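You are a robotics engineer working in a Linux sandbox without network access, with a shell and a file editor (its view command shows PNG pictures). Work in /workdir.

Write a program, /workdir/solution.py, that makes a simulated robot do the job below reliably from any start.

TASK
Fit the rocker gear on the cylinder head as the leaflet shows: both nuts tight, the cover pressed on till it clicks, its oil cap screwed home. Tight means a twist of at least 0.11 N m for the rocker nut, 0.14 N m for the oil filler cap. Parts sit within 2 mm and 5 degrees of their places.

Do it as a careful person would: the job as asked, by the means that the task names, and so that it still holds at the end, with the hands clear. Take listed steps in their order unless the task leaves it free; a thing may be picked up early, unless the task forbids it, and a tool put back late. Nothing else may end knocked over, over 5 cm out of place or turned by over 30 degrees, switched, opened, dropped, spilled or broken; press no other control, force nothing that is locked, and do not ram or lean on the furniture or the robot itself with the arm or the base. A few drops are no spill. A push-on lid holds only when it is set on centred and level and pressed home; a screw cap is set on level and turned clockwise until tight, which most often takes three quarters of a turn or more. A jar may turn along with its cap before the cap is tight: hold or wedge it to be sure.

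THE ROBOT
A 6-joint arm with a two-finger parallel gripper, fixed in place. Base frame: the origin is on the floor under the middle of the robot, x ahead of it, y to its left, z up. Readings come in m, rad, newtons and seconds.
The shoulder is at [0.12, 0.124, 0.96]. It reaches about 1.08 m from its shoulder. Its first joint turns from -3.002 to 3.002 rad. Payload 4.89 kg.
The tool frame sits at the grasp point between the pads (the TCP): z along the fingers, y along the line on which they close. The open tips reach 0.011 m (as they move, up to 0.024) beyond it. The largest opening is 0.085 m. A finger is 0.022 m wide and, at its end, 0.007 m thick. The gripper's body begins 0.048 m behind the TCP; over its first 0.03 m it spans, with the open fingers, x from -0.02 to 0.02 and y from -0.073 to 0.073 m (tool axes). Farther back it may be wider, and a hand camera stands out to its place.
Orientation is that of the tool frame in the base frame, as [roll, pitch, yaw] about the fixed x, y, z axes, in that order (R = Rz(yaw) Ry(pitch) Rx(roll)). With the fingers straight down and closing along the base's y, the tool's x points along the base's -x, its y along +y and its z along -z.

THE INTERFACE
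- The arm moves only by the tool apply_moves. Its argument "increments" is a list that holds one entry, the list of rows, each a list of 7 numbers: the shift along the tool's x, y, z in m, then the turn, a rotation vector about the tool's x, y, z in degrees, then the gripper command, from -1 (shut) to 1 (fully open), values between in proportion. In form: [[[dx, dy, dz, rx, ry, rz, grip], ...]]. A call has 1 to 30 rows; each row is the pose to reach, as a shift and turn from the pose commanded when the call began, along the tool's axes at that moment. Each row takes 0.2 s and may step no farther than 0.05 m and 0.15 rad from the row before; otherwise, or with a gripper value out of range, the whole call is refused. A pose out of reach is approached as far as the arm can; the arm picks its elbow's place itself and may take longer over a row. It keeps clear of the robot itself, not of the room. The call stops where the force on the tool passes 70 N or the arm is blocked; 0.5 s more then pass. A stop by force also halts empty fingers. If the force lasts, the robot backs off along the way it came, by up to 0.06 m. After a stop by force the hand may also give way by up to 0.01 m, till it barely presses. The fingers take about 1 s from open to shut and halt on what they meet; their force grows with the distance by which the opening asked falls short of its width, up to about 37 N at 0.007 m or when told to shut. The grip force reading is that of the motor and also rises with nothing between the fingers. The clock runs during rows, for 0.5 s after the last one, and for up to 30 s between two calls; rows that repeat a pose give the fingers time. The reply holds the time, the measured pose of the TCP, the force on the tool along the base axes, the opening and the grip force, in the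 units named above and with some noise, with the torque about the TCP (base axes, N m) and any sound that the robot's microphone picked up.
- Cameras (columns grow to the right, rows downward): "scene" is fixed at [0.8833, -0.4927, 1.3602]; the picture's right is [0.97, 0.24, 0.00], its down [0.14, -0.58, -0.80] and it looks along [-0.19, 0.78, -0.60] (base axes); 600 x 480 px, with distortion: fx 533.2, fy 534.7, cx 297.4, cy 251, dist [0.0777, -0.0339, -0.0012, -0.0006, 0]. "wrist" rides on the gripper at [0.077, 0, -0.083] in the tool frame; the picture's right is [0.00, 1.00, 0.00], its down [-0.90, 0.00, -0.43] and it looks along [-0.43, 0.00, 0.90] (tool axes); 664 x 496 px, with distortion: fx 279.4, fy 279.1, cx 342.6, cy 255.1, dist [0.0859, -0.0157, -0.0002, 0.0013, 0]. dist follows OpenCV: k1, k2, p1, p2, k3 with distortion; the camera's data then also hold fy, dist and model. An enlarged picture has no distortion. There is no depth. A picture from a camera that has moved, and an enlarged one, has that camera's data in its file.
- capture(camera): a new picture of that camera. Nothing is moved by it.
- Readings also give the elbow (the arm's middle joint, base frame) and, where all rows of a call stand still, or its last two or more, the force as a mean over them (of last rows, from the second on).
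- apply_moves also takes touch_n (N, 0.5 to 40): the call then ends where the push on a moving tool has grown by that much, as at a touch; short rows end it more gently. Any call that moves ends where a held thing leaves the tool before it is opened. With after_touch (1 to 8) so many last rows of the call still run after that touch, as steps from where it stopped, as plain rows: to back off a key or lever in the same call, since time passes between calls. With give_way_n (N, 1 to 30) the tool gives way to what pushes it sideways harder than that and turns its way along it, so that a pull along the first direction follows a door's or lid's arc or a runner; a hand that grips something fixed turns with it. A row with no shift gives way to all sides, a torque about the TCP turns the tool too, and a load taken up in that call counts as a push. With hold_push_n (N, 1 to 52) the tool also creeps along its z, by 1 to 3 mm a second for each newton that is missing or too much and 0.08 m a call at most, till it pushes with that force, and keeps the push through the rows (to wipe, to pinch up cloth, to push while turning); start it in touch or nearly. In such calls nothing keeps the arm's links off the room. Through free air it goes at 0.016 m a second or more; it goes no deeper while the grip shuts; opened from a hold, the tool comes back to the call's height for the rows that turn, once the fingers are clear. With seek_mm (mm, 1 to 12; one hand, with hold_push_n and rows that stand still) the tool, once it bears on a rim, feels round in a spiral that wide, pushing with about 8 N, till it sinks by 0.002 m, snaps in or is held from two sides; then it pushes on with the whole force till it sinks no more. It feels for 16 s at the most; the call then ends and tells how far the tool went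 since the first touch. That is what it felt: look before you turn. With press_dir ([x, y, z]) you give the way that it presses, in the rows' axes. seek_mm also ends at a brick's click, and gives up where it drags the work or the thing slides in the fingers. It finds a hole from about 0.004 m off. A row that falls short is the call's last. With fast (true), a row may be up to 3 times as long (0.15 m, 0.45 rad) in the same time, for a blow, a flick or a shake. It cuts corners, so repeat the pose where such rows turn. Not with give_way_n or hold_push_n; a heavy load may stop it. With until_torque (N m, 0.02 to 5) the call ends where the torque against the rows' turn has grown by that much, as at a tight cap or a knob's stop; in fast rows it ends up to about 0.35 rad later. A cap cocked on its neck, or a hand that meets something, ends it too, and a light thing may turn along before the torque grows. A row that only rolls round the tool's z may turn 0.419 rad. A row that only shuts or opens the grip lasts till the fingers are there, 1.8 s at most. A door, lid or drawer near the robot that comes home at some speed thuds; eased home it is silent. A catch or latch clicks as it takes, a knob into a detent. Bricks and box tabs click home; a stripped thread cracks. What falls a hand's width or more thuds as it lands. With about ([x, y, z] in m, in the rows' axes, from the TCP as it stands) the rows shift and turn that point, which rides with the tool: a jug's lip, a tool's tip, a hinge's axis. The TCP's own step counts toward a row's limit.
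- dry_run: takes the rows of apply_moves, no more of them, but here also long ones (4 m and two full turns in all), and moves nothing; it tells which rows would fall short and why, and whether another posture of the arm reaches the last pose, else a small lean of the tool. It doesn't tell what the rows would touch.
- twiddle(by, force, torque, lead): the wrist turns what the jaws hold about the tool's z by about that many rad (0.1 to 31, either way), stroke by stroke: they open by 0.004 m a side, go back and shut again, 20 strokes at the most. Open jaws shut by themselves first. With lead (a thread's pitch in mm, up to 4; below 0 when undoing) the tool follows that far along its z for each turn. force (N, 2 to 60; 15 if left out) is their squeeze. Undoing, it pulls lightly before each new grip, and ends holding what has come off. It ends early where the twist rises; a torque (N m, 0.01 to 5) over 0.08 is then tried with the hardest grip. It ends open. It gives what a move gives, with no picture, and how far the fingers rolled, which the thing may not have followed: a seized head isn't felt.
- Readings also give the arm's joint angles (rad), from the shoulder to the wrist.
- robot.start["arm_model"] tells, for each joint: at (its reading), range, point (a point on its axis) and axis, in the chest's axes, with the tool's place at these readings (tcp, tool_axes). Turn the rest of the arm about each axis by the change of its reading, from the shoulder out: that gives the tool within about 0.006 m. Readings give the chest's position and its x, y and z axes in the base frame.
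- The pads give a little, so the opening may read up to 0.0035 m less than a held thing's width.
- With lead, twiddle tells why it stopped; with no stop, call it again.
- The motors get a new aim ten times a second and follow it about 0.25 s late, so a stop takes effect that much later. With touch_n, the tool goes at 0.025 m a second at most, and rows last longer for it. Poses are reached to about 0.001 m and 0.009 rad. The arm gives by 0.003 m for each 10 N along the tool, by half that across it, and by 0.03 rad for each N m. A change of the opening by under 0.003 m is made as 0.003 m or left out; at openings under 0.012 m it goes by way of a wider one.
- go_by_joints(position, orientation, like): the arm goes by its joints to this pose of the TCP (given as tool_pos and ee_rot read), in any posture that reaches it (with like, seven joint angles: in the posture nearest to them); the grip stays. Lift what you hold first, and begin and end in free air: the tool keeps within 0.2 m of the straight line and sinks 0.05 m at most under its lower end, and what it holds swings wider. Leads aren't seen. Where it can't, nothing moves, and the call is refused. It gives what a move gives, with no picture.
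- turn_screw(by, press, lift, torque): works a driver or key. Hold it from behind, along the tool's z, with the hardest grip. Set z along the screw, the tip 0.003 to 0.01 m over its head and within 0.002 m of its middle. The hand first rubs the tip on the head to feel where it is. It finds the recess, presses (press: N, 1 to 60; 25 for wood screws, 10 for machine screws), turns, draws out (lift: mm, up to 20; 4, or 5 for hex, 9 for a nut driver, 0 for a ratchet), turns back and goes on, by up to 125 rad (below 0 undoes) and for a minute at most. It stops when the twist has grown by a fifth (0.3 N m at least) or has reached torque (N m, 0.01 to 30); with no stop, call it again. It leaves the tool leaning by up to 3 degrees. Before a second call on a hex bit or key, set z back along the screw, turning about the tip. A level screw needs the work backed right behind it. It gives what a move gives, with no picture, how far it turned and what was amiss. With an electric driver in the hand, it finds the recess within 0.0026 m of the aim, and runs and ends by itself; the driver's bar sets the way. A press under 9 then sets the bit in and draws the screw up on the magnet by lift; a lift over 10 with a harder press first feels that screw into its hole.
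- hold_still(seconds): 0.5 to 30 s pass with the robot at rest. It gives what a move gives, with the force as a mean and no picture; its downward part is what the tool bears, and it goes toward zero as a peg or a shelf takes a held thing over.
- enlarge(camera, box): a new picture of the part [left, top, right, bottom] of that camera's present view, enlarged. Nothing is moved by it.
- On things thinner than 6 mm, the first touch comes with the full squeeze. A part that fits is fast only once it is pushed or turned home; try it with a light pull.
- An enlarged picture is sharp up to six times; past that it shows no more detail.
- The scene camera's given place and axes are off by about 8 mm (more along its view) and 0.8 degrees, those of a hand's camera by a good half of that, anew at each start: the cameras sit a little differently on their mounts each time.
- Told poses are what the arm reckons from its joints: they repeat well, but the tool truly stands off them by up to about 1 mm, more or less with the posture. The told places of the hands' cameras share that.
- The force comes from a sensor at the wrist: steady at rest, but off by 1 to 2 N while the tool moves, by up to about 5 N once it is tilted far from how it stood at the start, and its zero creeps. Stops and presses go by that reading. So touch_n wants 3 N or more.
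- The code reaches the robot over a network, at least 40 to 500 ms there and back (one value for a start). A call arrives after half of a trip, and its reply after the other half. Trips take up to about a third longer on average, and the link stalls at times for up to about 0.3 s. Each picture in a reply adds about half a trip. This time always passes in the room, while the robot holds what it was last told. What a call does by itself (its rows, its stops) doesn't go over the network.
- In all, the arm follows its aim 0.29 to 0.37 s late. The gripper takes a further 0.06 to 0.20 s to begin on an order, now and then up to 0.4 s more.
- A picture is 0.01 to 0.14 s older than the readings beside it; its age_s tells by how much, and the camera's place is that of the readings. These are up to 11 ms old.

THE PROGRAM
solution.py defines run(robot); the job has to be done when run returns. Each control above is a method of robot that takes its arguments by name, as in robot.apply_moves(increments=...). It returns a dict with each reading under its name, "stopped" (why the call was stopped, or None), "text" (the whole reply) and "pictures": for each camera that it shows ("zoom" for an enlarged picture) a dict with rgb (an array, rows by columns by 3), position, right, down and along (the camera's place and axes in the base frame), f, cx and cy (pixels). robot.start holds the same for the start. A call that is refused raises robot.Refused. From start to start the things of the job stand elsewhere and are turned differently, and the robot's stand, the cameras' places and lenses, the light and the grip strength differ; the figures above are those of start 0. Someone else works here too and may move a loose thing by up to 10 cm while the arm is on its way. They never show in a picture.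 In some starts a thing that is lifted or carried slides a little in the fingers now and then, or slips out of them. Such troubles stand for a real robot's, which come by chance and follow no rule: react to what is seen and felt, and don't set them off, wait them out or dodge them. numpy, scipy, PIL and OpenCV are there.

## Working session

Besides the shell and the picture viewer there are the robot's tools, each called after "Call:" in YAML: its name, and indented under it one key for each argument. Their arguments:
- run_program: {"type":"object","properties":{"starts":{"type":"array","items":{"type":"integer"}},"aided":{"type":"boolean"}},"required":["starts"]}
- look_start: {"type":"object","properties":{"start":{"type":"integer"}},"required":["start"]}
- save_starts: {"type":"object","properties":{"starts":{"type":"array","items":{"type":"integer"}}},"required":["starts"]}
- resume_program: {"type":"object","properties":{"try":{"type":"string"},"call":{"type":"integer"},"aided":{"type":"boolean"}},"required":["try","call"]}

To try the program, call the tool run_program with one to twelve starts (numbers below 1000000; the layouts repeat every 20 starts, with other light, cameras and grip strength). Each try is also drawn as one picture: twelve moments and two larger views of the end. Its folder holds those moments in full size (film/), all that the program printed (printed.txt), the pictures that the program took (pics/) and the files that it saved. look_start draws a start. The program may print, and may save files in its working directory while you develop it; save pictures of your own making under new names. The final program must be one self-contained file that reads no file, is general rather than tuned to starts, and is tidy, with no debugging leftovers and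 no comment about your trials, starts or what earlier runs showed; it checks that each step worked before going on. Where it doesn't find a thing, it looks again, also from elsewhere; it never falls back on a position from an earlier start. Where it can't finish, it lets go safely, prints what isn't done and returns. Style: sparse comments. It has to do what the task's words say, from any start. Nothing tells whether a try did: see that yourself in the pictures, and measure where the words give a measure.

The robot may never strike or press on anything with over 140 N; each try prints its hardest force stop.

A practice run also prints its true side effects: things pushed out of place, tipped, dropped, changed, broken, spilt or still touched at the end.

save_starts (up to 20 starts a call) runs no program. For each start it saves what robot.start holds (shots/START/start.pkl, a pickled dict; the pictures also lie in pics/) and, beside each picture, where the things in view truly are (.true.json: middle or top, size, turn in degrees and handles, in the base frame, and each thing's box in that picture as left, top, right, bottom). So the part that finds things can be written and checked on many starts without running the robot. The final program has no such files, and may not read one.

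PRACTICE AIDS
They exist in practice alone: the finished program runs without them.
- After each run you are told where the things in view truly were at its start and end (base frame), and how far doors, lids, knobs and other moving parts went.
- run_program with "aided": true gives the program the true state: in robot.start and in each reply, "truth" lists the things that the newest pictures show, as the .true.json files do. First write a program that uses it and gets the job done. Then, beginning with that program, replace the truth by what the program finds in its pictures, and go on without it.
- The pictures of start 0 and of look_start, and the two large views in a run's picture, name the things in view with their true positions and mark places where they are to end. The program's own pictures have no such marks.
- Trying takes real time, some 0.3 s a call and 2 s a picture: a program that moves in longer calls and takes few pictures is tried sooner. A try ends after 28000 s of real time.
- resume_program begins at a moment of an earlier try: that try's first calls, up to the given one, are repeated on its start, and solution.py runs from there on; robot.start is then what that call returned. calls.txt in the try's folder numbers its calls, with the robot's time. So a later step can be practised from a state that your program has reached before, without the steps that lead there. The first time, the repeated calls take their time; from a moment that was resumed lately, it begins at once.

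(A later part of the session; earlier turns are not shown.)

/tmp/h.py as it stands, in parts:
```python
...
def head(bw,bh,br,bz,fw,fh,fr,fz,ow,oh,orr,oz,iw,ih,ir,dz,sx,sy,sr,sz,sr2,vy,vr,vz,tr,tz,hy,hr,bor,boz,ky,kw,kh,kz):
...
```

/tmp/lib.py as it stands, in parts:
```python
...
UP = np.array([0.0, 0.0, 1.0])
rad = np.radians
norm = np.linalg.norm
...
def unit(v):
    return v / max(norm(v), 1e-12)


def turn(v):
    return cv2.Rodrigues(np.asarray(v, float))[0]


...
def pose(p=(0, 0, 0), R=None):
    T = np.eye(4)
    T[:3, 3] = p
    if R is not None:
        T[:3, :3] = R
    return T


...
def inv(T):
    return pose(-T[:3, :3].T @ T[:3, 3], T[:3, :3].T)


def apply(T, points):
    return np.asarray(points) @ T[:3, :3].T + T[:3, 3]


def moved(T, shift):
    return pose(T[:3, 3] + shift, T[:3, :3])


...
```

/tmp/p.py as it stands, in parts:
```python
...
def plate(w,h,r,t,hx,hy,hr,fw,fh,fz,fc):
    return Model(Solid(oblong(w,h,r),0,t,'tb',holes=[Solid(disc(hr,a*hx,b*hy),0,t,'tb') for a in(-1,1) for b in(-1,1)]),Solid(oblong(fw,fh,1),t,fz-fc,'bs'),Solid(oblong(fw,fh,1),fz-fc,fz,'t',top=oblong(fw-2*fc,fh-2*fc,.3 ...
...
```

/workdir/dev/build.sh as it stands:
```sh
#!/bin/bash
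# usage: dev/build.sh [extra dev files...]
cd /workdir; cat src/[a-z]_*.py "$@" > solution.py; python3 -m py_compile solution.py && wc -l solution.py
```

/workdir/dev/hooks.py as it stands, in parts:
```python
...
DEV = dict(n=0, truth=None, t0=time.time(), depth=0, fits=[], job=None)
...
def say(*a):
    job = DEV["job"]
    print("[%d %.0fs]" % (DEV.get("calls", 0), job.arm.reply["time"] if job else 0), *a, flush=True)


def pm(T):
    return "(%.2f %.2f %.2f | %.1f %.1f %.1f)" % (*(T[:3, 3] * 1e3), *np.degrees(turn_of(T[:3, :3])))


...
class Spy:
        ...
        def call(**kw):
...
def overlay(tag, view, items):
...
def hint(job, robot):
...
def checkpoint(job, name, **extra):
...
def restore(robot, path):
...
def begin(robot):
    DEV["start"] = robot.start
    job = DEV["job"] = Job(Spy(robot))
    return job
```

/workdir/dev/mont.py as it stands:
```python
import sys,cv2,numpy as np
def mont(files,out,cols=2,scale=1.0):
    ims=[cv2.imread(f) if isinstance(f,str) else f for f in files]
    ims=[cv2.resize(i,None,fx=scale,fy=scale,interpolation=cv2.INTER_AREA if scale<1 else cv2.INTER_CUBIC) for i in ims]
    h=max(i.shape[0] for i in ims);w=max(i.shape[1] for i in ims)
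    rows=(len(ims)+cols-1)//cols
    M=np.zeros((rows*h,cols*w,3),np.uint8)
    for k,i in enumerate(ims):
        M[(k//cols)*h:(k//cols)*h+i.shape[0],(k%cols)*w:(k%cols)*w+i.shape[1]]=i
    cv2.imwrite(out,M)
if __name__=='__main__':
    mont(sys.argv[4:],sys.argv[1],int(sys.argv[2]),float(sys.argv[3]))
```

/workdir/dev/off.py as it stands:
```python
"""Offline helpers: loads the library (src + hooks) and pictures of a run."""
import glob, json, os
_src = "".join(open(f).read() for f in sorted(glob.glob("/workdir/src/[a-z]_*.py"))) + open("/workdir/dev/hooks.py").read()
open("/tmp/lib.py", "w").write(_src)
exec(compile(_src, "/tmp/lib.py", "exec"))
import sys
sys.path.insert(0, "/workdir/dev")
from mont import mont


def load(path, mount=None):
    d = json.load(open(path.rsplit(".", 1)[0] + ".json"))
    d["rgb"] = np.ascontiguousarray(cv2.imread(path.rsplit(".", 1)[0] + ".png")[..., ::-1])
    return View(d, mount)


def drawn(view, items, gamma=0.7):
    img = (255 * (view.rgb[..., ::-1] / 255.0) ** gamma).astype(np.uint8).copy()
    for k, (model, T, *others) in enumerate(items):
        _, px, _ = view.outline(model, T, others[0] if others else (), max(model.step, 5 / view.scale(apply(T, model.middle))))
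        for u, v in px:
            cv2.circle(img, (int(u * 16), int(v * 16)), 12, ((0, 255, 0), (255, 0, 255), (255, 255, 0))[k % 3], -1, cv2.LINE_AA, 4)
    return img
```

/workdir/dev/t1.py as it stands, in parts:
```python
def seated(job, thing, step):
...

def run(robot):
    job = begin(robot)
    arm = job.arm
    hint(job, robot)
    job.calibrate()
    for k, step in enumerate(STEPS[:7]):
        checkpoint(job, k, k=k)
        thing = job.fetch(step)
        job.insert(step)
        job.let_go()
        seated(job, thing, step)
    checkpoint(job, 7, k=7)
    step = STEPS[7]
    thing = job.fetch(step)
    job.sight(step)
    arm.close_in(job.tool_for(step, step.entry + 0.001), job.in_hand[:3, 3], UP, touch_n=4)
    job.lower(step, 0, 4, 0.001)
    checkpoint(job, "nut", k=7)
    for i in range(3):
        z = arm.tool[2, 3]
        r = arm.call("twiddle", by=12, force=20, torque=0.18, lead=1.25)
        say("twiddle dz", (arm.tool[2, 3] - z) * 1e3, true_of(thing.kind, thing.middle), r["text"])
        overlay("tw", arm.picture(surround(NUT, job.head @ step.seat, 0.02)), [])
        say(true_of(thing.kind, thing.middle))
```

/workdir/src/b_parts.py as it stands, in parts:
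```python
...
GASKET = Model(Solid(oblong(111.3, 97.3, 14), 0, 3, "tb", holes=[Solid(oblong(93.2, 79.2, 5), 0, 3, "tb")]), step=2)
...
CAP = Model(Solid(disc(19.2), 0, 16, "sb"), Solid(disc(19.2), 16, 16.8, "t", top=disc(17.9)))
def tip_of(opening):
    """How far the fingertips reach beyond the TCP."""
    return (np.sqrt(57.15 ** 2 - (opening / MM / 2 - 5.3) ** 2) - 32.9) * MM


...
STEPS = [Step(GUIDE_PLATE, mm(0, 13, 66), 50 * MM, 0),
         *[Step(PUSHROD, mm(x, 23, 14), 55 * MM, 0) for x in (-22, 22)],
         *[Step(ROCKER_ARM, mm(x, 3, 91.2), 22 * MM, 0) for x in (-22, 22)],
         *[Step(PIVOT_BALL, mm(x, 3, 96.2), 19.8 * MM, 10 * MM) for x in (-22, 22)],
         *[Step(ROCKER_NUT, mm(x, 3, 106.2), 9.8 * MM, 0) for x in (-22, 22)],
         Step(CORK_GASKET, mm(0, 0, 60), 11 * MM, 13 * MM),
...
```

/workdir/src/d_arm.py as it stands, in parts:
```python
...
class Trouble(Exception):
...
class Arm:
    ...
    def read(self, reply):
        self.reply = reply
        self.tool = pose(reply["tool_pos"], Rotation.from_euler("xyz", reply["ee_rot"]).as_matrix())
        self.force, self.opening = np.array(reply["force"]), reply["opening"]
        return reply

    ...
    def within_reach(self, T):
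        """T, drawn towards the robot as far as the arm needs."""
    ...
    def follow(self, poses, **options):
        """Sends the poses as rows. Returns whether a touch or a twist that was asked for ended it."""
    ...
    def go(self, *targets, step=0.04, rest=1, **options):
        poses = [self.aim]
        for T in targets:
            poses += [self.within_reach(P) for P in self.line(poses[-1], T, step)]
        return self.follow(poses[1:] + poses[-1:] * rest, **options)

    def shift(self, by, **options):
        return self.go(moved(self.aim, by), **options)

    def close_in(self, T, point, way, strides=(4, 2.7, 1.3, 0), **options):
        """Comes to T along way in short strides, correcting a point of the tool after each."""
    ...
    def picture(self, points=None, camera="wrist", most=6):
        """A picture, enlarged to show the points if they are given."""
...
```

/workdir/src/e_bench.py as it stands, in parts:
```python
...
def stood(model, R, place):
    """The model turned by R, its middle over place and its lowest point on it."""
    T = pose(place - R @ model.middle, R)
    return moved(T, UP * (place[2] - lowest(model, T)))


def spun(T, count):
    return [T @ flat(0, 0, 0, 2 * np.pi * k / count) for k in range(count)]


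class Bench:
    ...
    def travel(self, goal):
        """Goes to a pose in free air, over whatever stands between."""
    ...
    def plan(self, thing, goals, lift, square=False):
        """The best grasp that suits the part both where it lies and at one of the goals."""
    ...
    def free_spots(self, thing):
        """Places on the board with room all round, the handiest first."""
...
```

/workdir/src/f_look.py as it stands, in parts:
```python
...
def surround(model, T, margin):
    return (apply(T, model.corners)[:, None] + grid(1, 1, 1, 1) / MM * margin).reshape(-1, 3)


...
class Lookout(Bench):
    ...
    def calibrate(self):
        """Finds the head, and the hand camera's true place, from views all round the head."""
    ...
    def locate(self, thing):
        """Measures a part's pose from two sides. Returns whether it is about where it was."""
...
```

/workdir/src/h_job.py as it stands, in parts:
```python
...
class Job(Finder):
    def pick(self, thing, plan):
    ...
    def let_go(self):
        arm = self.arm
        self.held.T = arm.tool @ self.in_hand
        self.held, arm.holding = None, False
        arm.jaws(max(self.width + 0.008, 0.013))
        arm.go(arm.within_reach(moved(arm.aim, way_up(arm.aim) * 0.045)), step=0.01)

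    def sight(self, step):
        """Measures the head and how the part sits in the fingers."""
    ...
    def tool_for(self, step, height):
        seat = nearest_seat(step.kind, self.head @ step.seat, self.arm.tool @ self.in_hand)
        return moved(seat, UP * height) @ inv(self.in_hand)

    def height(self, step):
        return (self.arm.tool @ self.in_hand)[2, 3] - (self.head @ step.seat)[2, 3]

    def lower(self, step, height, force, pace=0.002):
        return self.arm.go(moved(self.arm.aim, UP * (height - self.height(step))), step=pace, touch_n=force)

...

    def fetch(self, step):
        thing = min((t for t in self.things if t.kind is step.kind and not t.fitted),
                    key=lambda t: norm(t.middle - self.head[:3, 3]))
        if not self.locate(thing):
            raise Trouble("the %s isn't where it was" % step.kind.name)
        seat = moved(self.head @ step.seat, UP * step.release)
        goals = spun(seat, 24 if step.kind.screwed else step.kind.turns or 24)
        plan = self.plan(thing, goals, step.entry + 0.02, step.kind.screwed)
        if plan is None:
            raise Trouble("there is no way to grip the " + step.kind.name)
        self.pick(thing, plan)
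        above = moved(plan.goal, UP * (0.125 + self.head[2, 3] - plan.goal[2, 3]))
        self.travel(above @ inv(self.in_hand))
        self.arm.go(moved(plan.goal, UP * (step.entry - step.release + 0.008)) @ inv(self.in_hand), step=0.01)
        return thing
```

```bash
cd /workdir; cut -c1-300 runs/008_start0/printed.txt | grep -v "sight HEAD\|in hand\|CHECK"
```

```text
[16 37s] calibrated (2.40 2.60 4.90 | 0.1 0.1 -0.2) head (707.02 310.41 731.76 | -0.0 -0.1 -44.8) q [0.77, 0.77, 0.85, 0.83, 0.47, 0.47, 0.85, 0.84, 0.87] cpu 2.9
[20 46s] locate guide plate True q [0.82, 0.67, 0.27, 0.22, 0.17, 0.85] pts 1143 mid [505.42 342.12 751.71] yaw -44.8 tilt 0.3 in head (-165.29 -119.69 10.66 | -0.3 -0.1 0.0) true-est [ 0.58  0.88 -0.71] yaw -45.0 tilt 0 z [0.742, 0.761] cpu 1.1
[20 46s] plan (0.00 11.33 31.86 | 122.0 -122.0 10.7) w 3.8 spare 8 lean 10/10 roll -0.33/-0.48 stretch 0.621 cpu 1.0
[24 57s] close_in False off [ 0.06  0.02 -0.01]
[29 65s] sight PLATE q 0.86 n 433 moved [ 0.25 -0.02 -0.28  0.16 -0.59 -0.02]
[33 70s] close_in False off [0.13 0.24 0.23]
[34 73s] lower to 45.0 -> 45.43 False xy off [0.3  0.18]
[35 78s] lower to -3.0 -> -0.09 False xy off [0.2  0.05]
[41 92s] seated (0.36 13.11 66.04 | 0.0 -0.1 0.4) 0.8283896475961525 true-est [ 0.46  0.3  -0.39] yaw -45.0 tilt 0 z [0.798, 0.817]
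[45 101s] locate pushrod True q [0.93, 0.92, 0.18, 0.1, 0.04, 0.89] pts 330 mid [449.31 398.7  771.07] yaw 4.3 tilt 0.1 in head (-245.00 -119.23 -0.67 | -0.0 0.1 49.1) true-est [-0.31  1.3   0.93] yaw -45.0 tilt 0 z [0.732, 0.812] cpu 1.8
[45 101s] plan (0.00 0.00 92.22 | 46.6 -173.9 -0.0) w 7.0 spare 8 lean 0/0 roll -0.04/-0.49 stretch 0.555 cpu 0.4
[49 110s] close_in False off [-0.41 -0.01  0.51]
[54 119s] sight ROD q 0.89 n 149 moved [ 0.3   0.3  -0.03  0.1   0.12  0.01]
[58 124s] close_in False off [-0.34 -0.19 -0.08]
[59 127s] lower to 50.0 -> 50.52 False xy off [-0.09 -0.53]
[60 133s] lower to -3.0 -> -0.88 False xy off [ 0.1  -0.45]
[66 148s] seated (-21.32 22.44 13.91 | -0.1 -0.2 59.9) 0.7849936937037524 true-est [0.16 0.34 0.27] yaw -34.0 tilt 0 z [0.746, 0.826]
[70 158s] locate pushrod True q [0.93, 0.93, 0.08, 0.2, 0.17, 0.96] pts 332 mid [410.1  437.72 771.43] yaw -46.6 tilt 0.3 in head (-300.47 -119.41 -0.30 | -0.3 0.1 -1.8) true-est [-0.1   0.28  0.57] yaw -45.0 tilt 0 z [0.732, 0.812] cpu 2.0
[70 158s] plan (0.00 0.00 92.22 | 127.3 -127.3 -0.0) w 7.0 spare 8 lean 0/0 roll -0.10/-0.54 stretch 0.561 cpu 0.3
[74 166s] close_in False off [-0.19  0.13 -0.45]
[79 175s] sight ROD q 0.91 n 147 moved [ 0.4   0.02 -0.05  0.26 -0.25  0.06]
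[83 181s] close_in False off [ 0.83  0.61 -0.41]
[84 183s] lower to 50.0 -> 50.79 False xy off [-0.17  0.81]
[85 189s] lower to -3.0 -> -0.51 False xy off [0.44 0.45]
[91 204s] seated (22.41 23.61 13.84 | 0.1 -0.3 -0.9) 0.8426464008431553 true-est [-0.5   0.46  0.28] yaw -43.0 tilt 0 z [0.746, 0.826]
[95 213s] locate rocker arm True q [0.82, 0.45, 0.45, 0.79, 0.24, 0.82] pts 1309 mid [780.68 394.18 739.8 ] yaw 53.1 tilt 1.2 in head (-8.74 110.78 -0.32 | -1.2 0.7 97.8) true-est [0.32 0.82 0.2 ] yaw 53.0 tilt 0 z [0.732, 0.748] cpu 1.3
[95 213s] plan (0.00 0.00 29.06 | 127.3 -127.3 -0.0) w 20.0 spare 8 lean 1/0 roll -2.15/-0.50 stretch 0.876 cpu 0.2
[99 224s] close_in False off [ 0.23 -0.09  0.11]
[104 233s] sight ARM q 0.83 n 616 moved [ 0.51 -0.04  0.03 -0.36 -1.43 -0.06]
[108 239s] close_in False off [ 0.77 -0.07  0.32]
[109 241s] lower to 17.0 -> 16.62 False xy off [0.25 0.56]
[110 244s] lower to -3.0 -> -0.38 False xy off [-0.05  0.06]
[116 256s] seated (-21.72 3.08 91.35 | -0.2 -0.8 0.3) 0.6206358003531859 true-est [0.53 0.3  0.56] yaw -45.0 tilt 0 z [0.823, 0.84]
[120 267s] locate rocker arm True q [0.81, 0.81, 0.55, 0.44, 0.5, 0.81] pts 1279 mid [874.92 -51.79 735.27] yaw 9.8 tilt 16.8 in head (370.41 -137.07 -4.25 | 11.9 12.8 54.2) true-est [0.08 0.79 0.73] yaw 10.0 tilt 17 z [0.72, 0.752] cpu 1.8
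[120 267s] plan (0.00 0.00 32.06 | 127.3 -127.3 -0.0) w 20.0 spare 8 lean 17/0 roll -2.06/-0.55 stretch 0.923 cpu 0.4
[124 278s] close_in False off [ 0.68 -0.23  0.1 ]
[129 289s] sight ARM q 0.84 n 618 moved [ 0.57  0.07  0.01 -0.45 -1.02 -0.19]
[133 294s] close_in False off [-0.27 -0.2  -0.45]
[134 296s] lower to 17.0 -> 17.15 False xy off [ 0.03 -0.27]
[135 300s] lower to -3.0 -> -0.05 False xy off [-0.19 -0.47]
[141 310s] seated (21.88 2.66 91.75 | -0.4 0.5 0.7) 0.7866671225289976 true-est [-0.06  0.3   0.24] yaw -44.0 tilt 0 z [0.823, 0.84]
[145 319s] locate pivot ball True q [0.96, 0.93, 0.92] pts 352 mid [788.26 180.   745.08] yaw -45.2 tilt 0.8 in head (149.72 -35.37 8.24 | 0.8 -0.2 -0.4) true-est [-0.26  0.   -0.08] yaw -45.0 tilt 0 z [0.74, 0.75] cpu 0.6
[145 319s] plan (0.00 0.00 28.71 | 68.9 -166.3 -0.0) w 15.0 spare 8 lean 1/0 roll 0.06/0.02 stretch 0.779 cpu 1.9
[149 329s] close_in False off [0.21 0.56 0.11]
[154 336s] sight BALL q 0.91 n 118 moved [-0.38 -0.33 -0.11  0.06  0.5   0.01]
[158 342s] close_in False off [ 0.17  0.02 -0.64]
[159 344s] lower to 14.8 -> 15.36 False xy off [0.26 0.12]
[160 346s] lower to 7.0 -> 7.36 False xy off [-0.1  0.2]
[166 358s] seated (-22.23 2.84 96.06 | -2.4 1.0 15.7) 0.8005662962593677 true-est [0.46 0.55 0.23] yaw -28.0 tilt 0 z [0.828, 0.838]
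[170 367s] locate pivot ball True q [0.93, 0.93, 0.78] pts 352 mid [830.62 137.34 745.31] yaw -45.6 tilt 0.4 in head (209.70 -35.92 8.42 | 0.4 -0.1 -0.8) true-est [ 0.38  0.66 -0.31] yaw -45.0 tilt 0 z [0.74, 0.75] cpu 0.8
[170 367s] plan (0.00 0.00 28.71 | 68.9 -166.3 -0.0) w 15.0 spare 8 lean 0/0 roll 0.01/-0.03 stretch 0.822 cpu 2.0
[174 376s] close_in False off [ 0.04 -0.3  -0.12]
[179 384s] sight BALL q 0.96 n 117 moved [-0.63 -0.37 -0.17  0.11  0.23  0.03]
[183 390s] close_in False off [-0.49 -0.24  0.11]
[184 392s] lower to 14.8 -> 14.91 False xy off [-0.25 -0.59]
[185 394s] lower to 7.0 -> 7.01 False xy off [-0.25 -0.73]
[191 405s] seated (21.50 2.70 96.87 | -0.4 0.5 15.8) 0.8717497755793798 true-est [-0.15  0.75 -0.59] yaw -28.0 tilt 0 z [0.828, 0.838]
[195 414s] locate rocker nut True q [0.92, 0.93, 0.64, 0.93, 0.92, 0.92] pts 605 mid [832.83 181.98 741.58] yaw 59.1 tilt 0.1 in head (179.81 -2.48 0.27 | 0.1 0.1 103.9) true-est [ 0.17  0.02 -0.58] yaw 59.0 tilt 0 z [0.732, 0.751] cpu 1.1
[195 414s] plan (0.00 0.00 34.19 | 90.0 155.9 0.0) w 16.0 spare 8 lean 0/0 roll 0.08/0.02 stretch 0.838 cpu 1.6
[199 424s] close_in False off [ 0.24  0.33 -0.07]
[204 432s] sight NUT q 0.67 n 173 moved [-0.64 -0.33 -0.19  0.28 -0.16  0.19]
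[208 438s] close_in False off [ 0.17 -0.54 -0.56]
[209 438s]   . apply_moves {'touch_n': 4} F [-1.   0.8  0.2] Mz 0.010 o 16.1 g 28 stopped in row 4: TOUCH
[209 439s] lower to 0.0 -> 8.04 True xy off [-0.2   0.02]
[210 439s]   . twiddle {'by': 12, 'force': 20, 'torque': 0.18, 'lead': 1.25} F [-0.5  0.7  0.3] Mz 0.010 o 25.1 g 0 fingers rolled: 12.008 | strokes: 5
[210 481s] twiddle dz -2.0999999999999908 true-est [124.17  56.02  -0.58] yaw 14.0 tilt 0 z [0.732, 0.751] time: 481.1
tool_pos: [0.6933, 0.3284, 0.8782]
ee_rot: [-3.136, 0.005, 0.827]
force: [-0.5, 0.7, 0.3]
mean force: [-0.37, 0.76, 0.08]
moment: [-0.11, -0.07, 0.01]
opening: 0.0251
grip_force: 0.0
joint angles: [0.288, 0.641, 0.0, 1.407, 2.039, 1.569, 2.604]
elbow: [0.3019, 0.0788, 1.3009]
chest position: [0.0001, -0.0, 0.9598]
chest axes: [[1.0, 0.0, 0.0], [0.0, 1.0, 0.0], [0.0, 0.0, 1.0]]
fingers rolled: 12.008
strokes: 5
[211 481s] true-est [124.17  56.02  -0.58] yaw 14.0 tilt 0 z [0.732, 0.751]
[212 481s]   . twiddle {'by': 12, 'force': 20, 'torque': 0.18, 'lead': 1.25} F [-0.9  0.8 -0.4] Mz -0.010 o 25.1 g 0 fingers rolled: 12.008 | strokes: 5
[212 532s] twiddle dz -2.0000000000000018 true-est [124.17  56.02  -0.58] yaw 14.0 tilt 0 z [0.732, 0.751] time: 532.0
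tool_pos: [0.6938, 0.3287, 0.8762]
ee_rot: [-3.133, -0.005, 1.396]
force: [-0.9, 0.8, -0.4]
mean force: [-0.85, 0.68, -0.15]
moment: [-0.13, -0.13, -0.01]
opening: 0.0251
grip_force: 0.1
joint angles: [0.286, 0.642, 0.0, 1.41, 2.047, 1.562, 2.032]
elbow: [0.302, 0.079, 1.3]
chest position: [0.0001, -0.0, 0.9598]
chest axes: [[1.0, 0.0, 0.0], [0.0, 1.0, 0.0], [0.0, 0.0, 1.0]]
fingers rolled: 12.008
strokes: 5
[213 532s] true-est [124.17  56.02  -0.58] yaw 14.0 tilt 0 z [0.732, 0.751]
[214 532s]   . twiddle {'by': 12, 'force': 20, 'torque': 0.18, 'lead': 1.25} F [-0.7  0.4 -0.3] Mz -0.020 o 25.1 g 0 fingers rolled: 12.008 | strokes: 5
[214 582s] twiddle dz -2.2999999999999687 true-est [124.17  56.02  -0.58] yaw 14.0 tilt 0 z [0.732, 0.751] time: 581.9
tool_pos: [0.6939, 0.3282, 0.8739]
ee_rot: [-3.136, -0.016, 1.965]
force: [-0.7, 0.4, -0.3]
mean force: [-0.73, 0.47, -0.27]
moment: [-0.07, -0.06, -0.02]
opening: 0.0251
grip_force: 0.0
joint angles: [0.284, 0.644, 0.0, 1.412, 2.051, 1.557, 1.459]
elbow: [0.3032, 0.078, 1.3001]
chest position: [0.0001, -0.0, 0.9598]
chest axes: [[1.0, 0.0, 0.0], [0.0, 1.0, 0.0], [0.0, 0.0, 1.0]]
fingers rolled: 12.008
strokes: 5
[215 582s] true-est [124.17  56.02  -0.58] yaw 14.0 tilt 0 z [0.732, 0.751]
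```

```bash
cd /workdir; ls runs/008_start0 | tail -30; python3 dev/mont.py /tmp/a.png 4 0.75 $(ls runs/008_start0/ov*sight*.jpg | tail -1) runs/008_start0/ov*tw*.jpg; tail -8 runs/008_start0/calls.txt; ls -l --time-style=full-iso runs/008_start0/pics | sed -n '2,6p;50,52p' ; ls runs/008_start0/pics/*.png | wc -l; cat runs/008_start0/pics/$(ls runs/008_start0/pics | grep true | tail -1) | head -c 1500
```

```text
ov015_seat.jpg
ov016_loc.jpg
ov017_loc.jpg
ov018_sight.jpg
ov019_seat.jpg
ov020_seat.jpg
ov021_loc.jpg
ov022_loc.jpg
ov023_sight.jpg
ov024_seat.jpg
ov025_seat.jpg
ov026_loc.jpg
ov027_loc.jpg
ov028_sight.jpg
ov029_seat.jpg
ov030_seat.jpg
ov031_loc.jpg
ov032_loc.jpg
ov033_sight.jpg
ov034_seat.jpg
ov035_seat.jpg
ov036_loc.jpg
ov037_loc.jpg
ov038_sight.jpg
ov039_tw.jpg
ov040_tw.jpg
ov041_tw.jpg
pics
printed.txt
solution.py
208 437.6 s apply_moves
209 439.0 s apply_moves
210 481.1 s twiddle
211 481.2 s enlarge
212 532.0 s twiddle
213 532.0 s enlarge
214 581.9 s twiddle
215 581.9 s enlarge
-rw-r--r-- 1 agent agent    278 1970-01-01 00:00:00.000000000 +0000 000_scene.json
-rw-r--r-- 1 agent agent 386214 1970-01-01 00:00:00.000000000 +0000 000_scene.png
-rw-r--r-- 1 agent agent    277 1970-01-01 00:00:00.000000000 +0000 000_wrist.json
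-rw-r--r-- 1 agent agent 477105 1970-01-01 00:00:00.000000000 +0000 000_wrist.png
-rw-r--r-- 1 agent agent    199 1970-01-01 00:00:00.000000000 +0000 002_zoom.json
-rw-r--r-- 1 agent agent    201 1970-01-01 00:00:00.000000000 +0000 115_zoom.json
-rw-r--r-- 1 agent agent 435877 1970-01-01 00:00:00.000000000 +0000 115_zoom.png
-rw-r--r-- 1 agent agent    201 1970-01-01 00:00:00.000000000 +0000 117_zoom.json
51cat: runs/008_start0/pics/: Is a directory
```

View /tmp/a.png

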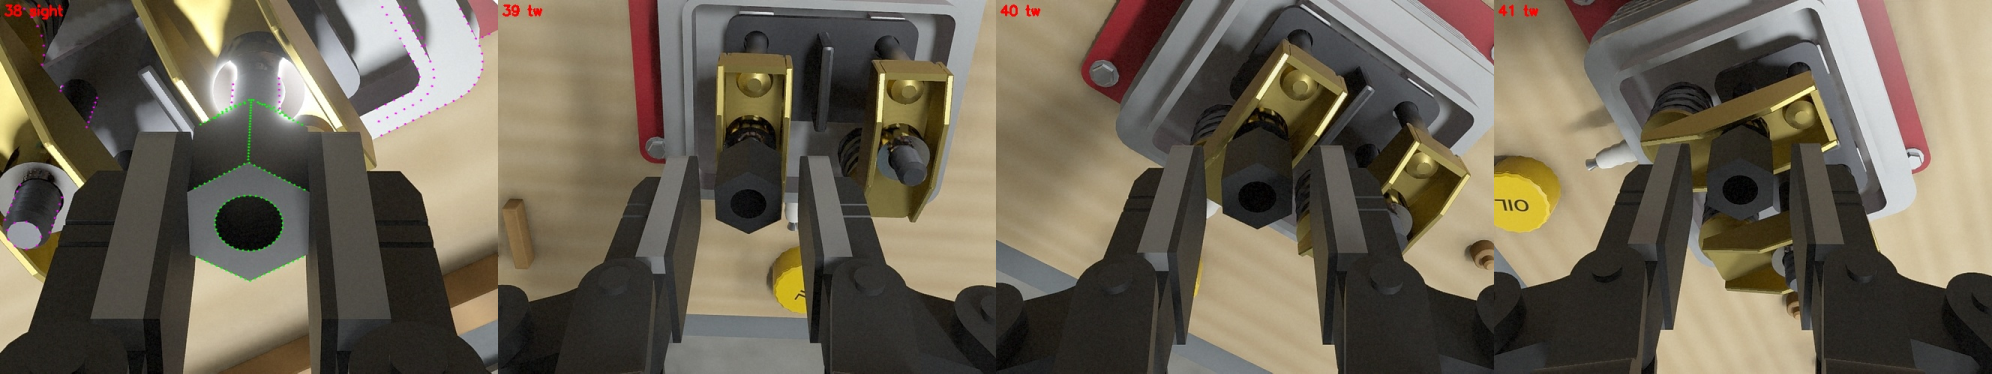

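```bash
cd /workdir
python3 - <<'E'
s=open('/workdir/dev/t1.py').read()
open('/workdir/dev/hooks.py','a').write(s[:s.index("\n\ndef run(")])
E
cat > dev/t2.py <<'E'


def run(robot):
    job, _ = restore(robot, "/workdir/runs/008_start0/cp_nut.pkl")
    DEV["calls"] = 215
    arm = job.arm
    arm.aim = arm.tool
    thing, step = job.held, STEPS[7]
    arm.holding = False
    def tw(**k):
        z = arm.tool[2, 3]
        r = arm.call("twiddle", **k)
        say("twiddle dz", (arm.tool[2, 3] - z) * 1e3, r["moment"])
        return r["text"]
    tw(by=12, force=20, torque=0.18, lead=1.25)
    job.let_go()
    seated(job, thing, step)

    step = STEPS[8]
    thing = job.fetch(step)
    job.sight(step)
    arm.close_in(job.tool_for(step, step.entry + 0.001), job.in_hand[:3, 3], UP, touch_n=4)
    job.lower(step, 0, 4, 0.001)
    arm.holding = False
    tw(by=31, force=20, torque=0.18, lead=1.25)
    tw(by=20, force=20, torque=0.18, lead=1.25)
    job.let_go()
    seated(job, thing, step)
    checkpoint(job, 9, k=9)

    step = STEPS[9]
    thing = job.fetch(step)
    job.sight(step)
    T = job.tool_for(step, 0.0115)
    part = T @ job.in_hand
    far = unit((part[:3, 3] - T[:3, 3]) * (1, 1, 0))
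    pivot = apply(T, (0, 0, tip_of(0.009)))
    T = pose(pivot, turn(np.cross(UP, far) * rad(5))) @ pose(-pivot) @ T
    arm.close_in(moved(T, UP * 0.008), job.in_hand[:3, 3], UP, touch_n=4)
    arm.go(moved(T, -UP * 0.002), step=0.001, touch_n=3)
    say("gasket at", pm(inv(job.head) @ arm.tool @ job.in_hand))
    overlay("gk", arm.picture(surround(GASKET, arm.tool @ job.in_hand, 0.005)), [])
    job.let_go()
    seated(job, thing, step)
    checkpoint(job, 10, k=10)

    step = STEPS[10]
    thing = job.fetch(step)
    job.sight(step)
    arm.close_in(job.tool_for(step, step.entry + 0.001), job.in_hand[:3, 3], UP, touch_n=4)
    job.lower(step, -0.002, 5, 0.001)
    for f in (10, 20, 30, 40, 50):
        arm.follow([arm.aim] * 6, hold_push_n=f)
        say("push", f, job.height(step) * 1e3)
        if "click" in arm.reply["text"]:
            break
    job.let_go()
    seated(job, thing, step)
    checkpoint(job, 11, k=11)

    step = STEPS[11]
    thing = job.fetch(step)
    job.sight(step)
    arm.close_in(job.tool_for(step, step.entry + 0.001), job.in_hand[:3, 3], UP, touch_n=4)
    job.lower(step, -0.005, 4, 0.001)
    arm.holding = False
    tw(by=6, force=20, torque=0.2, lead=2)
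    overlay("tw", arm.picture(surround(CAP, job.head @ step.seat, 0.02)), [])
    tw(by=12, force=20, torque=0.2, lead=2)
    job.let_go()
    seated(job, thing, step)
E
python3 - <<'E'
s=open('/workdir/src/h_job.py').read()
s=s.replace("above = moved(plan.goal, UP * (0.125 + self.head[2, 3] - plan.goal[2, 3]))","above = moved(plan.goal, UP * max(0.135 + self.head[2, 3] - plan.goal[2, 3], step.entry + 0.01))")
open('/workdir/src/h_job.py','w').write(s)
E
dev/build.sh dev/hooks.py dev/t2.py
```

```text
1415 solution.py
```

Call:
resume_program:
  try: "runs/008_start0"
  call: 215
  aided: true

```text
start 0: the program crashed; ended at 626 s after 11 calls; force stops 0; side effects: none; picture: runs/009_start0/film.png
truly, at the start (base frame, m): small cylinder head middle [0.701, 0.305, 0.79], turned -45.0 degrees; pushrod guide plate middle [0.506, 0.343, 0.751], turned -45.0 degrees; pushrod middle [0.41, 0.438, 0.772], turned -45.0 degrees; rocker arm middle [0.875, -0.051, 0.736], turned 10.0 degrees; rocker pivot ball middle [0.788, 0.18, 0.745], turned -45.0 degrees; pushrod middle [0.449, 0.4, 0.772], turned -45.0 degrees; rocker arm middle [0.781, 0.395, 0.74], turned 53.0 degrees; rocker pivot ball middle [0.831, 0.138, 0.745], turned -45.0 degrees; cork cover gasket middle [0.569, 0.491, 0.743], turned -45.0 degrees; rocker nut middle [0.833, 0.182, 0.741], turned 59.0 degrees; rocker nut middle [0.957, 0.238, 0.741], turned 14.0 degrees; rocker cover middle [0.965, 0.108, 0.774], turned 27.0 degrees; oil filler cap middle [0.614, 0.2, 0.74], turned -159.0 degrees
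truly, at the end (base frame, m): small cylinder head middle [0.701, 0.305, 0.79], turned -45.0 degrees; pushrod guide plate middle [0.717, 0.32, 0.807], turned -45.0 degrees; pushrod middle [0.74, 0.312, 0.786], turned -43.0 degrees; rocker arm middle [0.723, 0.296, 0.832], turned -44.0 degrees; rocker arm middle [0.693, 0.327, 0.831], turned -45.0 degrees; rocker pivot ball middle [0.724, 0.298, 0.833], turned -28.0 degrees; cork cover gasket middle [0.569, 0.491, 0.743], turned -45.0 degrees; rocker nut middle [0.694, 0.329, 0.848], turned 51.0 degrees; rocker nut middle [0.957, 0.238, 0.741], turned 14.0 degrees; rocker cover middle [0.965, 0.108, 0.774], turned 27.0 degrees; oil filler cap middle [0.615, 0.2, 0.74], turned -159.0 degrees; cylinder head board middle [0.697, 0.301, 0.741], turned -45.0 degrees; cylinder head leaflet middle [0.889, 0.544, 0.853], turned -44.0 degrees
[216 582s]   . twiddle {'by': 12, 'force': 20, 'torque': 0.18, 'lead': 1.25} F [-0.8  0.6 -0.3] Mz 0.000 o 25.1 g 0 fingers rolled: 1.798 | strokes: 3 | stopped: the twist at the wrist rose to the torque asked for
[216 606s] twiddle dz 0.0 [-0.1, -0.09, 0.0]
[222 616s] seated (-21.83 3.09 106.48 | -0.0 0.2 156.5) 0.8788794153880074 true-est [0.38 0.74 0.27] yaw 51.0 tilt 0 z [0.838, 0.857]
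[226 626s] locate rocker nut True q [0.93, 0.93, 0.66, 0.93, 0.65, 0.73] pts 567 mid [956.36 238.01 741.02] yaw 13.8 tilt 0.1 in head (228.15 124.19 -0.33 | -0.0 0.1 58.6) true-est [ 0.64 -0.01 -0.02] yaw 14.0 tilt 0 z [0.732, 0.751] cpu 0.8
[226 626s] plan: none; cpu 0.0
Traceback (most recent call last):
  File "solution.py", line 1364, in run
    thing = job.fetch(step)
  File "solution.py", line 1139, in fetch
    raise Trouble("there is no way to grip the " + step.kind.name)
<run_path>.Trouble: there is no way to grip the rocker nut
```

```bash
cd /workdir; d=$(ls -d runs/* | tail -1); echo $d; cut -c1-330 $d/printed.txt | grep -v "in hand\|CHECK"
```

```text
runs/009_start0
[216 582s]   . twiddle {'by': 12, 'force': 20, 'torque': 0.18, 'lead': 1.25} F [-0.8  0.6 -0.3] Mz 0.000 o 25.1 g 0 fingers rolled: 1.798 | strokes: 3 | stopped: the twist at the wrist rose to the torque asked for
[216 606s] twiddle dz 0.0 [-0.1, -0.09, 0.0]
[222 616s] seated (-21.83 3.09 106.48 | -0.0 0.2 156.5) 0.8788794153880074 true-est [0.38 0.74 0.27] yaw 51.0 tilt 0 z [0.838, 0.857]
[226 626s] locate rocker nut True q [0.93, 0.93, 0.66, 0.93, 0.65, 0.73] pts 567 mid [956.36 238.01 741.02] yaw 13.8 tilt 0.1 in head (228.15 124.19 -0.33 | -0.0 0.1 58.6) true-est [ 0.64 -0.01 -0.02] yaw 14.0 tilt 0 z [0.732, 0.751] cpu 0.8
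[226 626s] plan: none; cpu 0.0
Traceback (most recent call last):
  File "solution.py", line 1364, in run
    thing = job.fetch(step)
  File "solution.py", line 1139, in fetch
    raise Trouble("there is no way to grip the " + step.kind.name)
<run_path>.Trouble: there is no way to grip the rocker nut
```

```bash
cd /workdir; python3 - <<'E'
s=open('/workdir/src/h_job.py').read()
a=s.index("    def fetch(")
s=s[:a]+'''    def set_down(self, goal):
        arm, thing = self.arm, self.held
        tool = goal @ inv(self.in_hand)
        self.travel(arm.within_reach(moved(tool, UP * 0.025)))
        arm.go(moved(tool, UP * 0.005), step=0.005, touch_n=4) or arm.go(moved(tool, -UP * 0.004), step=0.001, touch_n=3)
        self.let_go()

    def rearrange(self, thing):
        """Moves a part that can't go straight to its seat to a free place, upright if that can be."""
        kind = thing.kind
        for rest in kind.rests:
            for spot in self.free_spots(thing):
                turned = [turn(UP * yaw) @ rest @ T[:3, :3] for yaw in rad(np.arange(0, 360, 30))
                          for T in spun(np.eye(4), 1 if rest[2, 2] > 0.99 else kind.turns or 12)]
                plan = self.plan(thing, [stood(kind.model, R, spot) for R in turned], 0.03)
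                if plan:
                    self.pick(thing, plan)
                    return self.set_down(plan.goal)
        raise Trouble("there is no way to grip the " + kind.name)

    def fetch(self, step):
        thing = min((t for t in self.things if t.kind is step.kind and not t.fitted),
                    key=lambda t: norm(t.middle - self.head[:3, 3]))
        for _ in range(5):
            if not self.locate(thing):
                raise Trouble("the %s isn't where it was" % step.kind.name)
            seat = moved(self.head @ step.seat, UP * step.release)
            goals = spun(seat, 24 if step.kind.screwed else step.kind.turns or 24)
            plan = self.plan(thing, goals, step.entry + 0.02, step.kind.screwed)
            if plan:
                break
            self.rearrange(thing)
        self.pick(thing, plan)
        above = moved(plan.goal, UP * max(0.135 + self.head[2, 3] - plan.goal[2, 3], step.entry + 0.01))
        self.travel(above @ inv(self.in_hand))
        return thing
'''
open('/workdir/src/h_job.py','w').write(s)
E
cat > dev/t2.py <<'E'


def run(robot):
    job = begin(robot)
    arm = job.arm
    hint(job, robot)
    job.calibrate()
    def tw(**k):
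        z = arm.tool[2, 3]
        r = arm.call("twiddle", **k)
        say("twiddle dz", (arm.tool[2, 3] - z) * 1e3, r["moment"])
        return r["text"]

    step = STEPS[9]
    thing = job.fetch(step)
    job.sight(step)
    T = job.tool_for(step, 0.0115)
    part = T @ job.in_hand
    far = unit((part[:3, 3] - T[:3, 3]) * (1, 1, 0))
    pivot = apply(T, (0, 0, tip_of(0.009)))
    T = pose(pivot, turn(np.cross(UP, far) * rad(5))) @ pose(-pivot) @ T
    arm.go(moved(T, UP * 0.014), step=0.01)
    arm.close_in(moved(T, UP * 0.008), job.in_hand[:3, 3], UP, touch_n=4)
    arm.go(moved(T, -UP * 0.002), step=0.001, touch_n=3)
    say("gasket at", pm(inv(job.head) @ arm.tool @ job.in_hand))
    overlay("gk", arm.picture(surround(GASKET, arm.tool @ job.in_hand, 0.005)), [])
    job.let_go()
    seated(job, thing, step)
    checkpoint(job, 10, k=10)

    step = STEPS[10]
    thing = job.fetch(step)
    job.sight(step)
    arm.go(job.tool_for(step, step.entry + 0.008), step=0.01)
    arm.close_in(job.tool_for(step, step.entry + 0.001), job.in_hand[:3, 3], UP, touch_n=4)
    job.lower(step, -0.002, 5, 0.001)
    for f in range(10):
        arm.shift(-UP * 0.002)
        say("push", arm.force, job.height(step) * 1e3)
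        if "click" in arm.reply["text"] or arm.force[2] > 50:
            break
    arm.go(moved(arm.tool, UP * 0.0003))
    say("eased", arm.force, job.height(step) * 1e3)
    job.let_go()
    seated(job, thing, step)
    checkpoint(job, 11, k=11)

    step = STEPS[11]
    thing = job.fetch(step)
    job.sight(step)
    arm.close_in(job.tool_for(step, step.entry + 0.001), job.in_hand[:3, 3], UP, touch_n=4)
    job.lower(step, -0.005, 4, 0.001)
    arm.holding = False
    if "rose" not in tw(by=4, force=20, torque=0.2, lead=2):
        overlay("tw", arm.picture(surround(CAP, job.head @ step.seat, 0.02)), [])
        tw(by=12, force=20, torque=0.2, lead=2)
    job.let_go()
    seated(job, thing, step)
E
dev/build.sh dev/hooks.py dev/t2.py
```

```text
1423 solution.py
```

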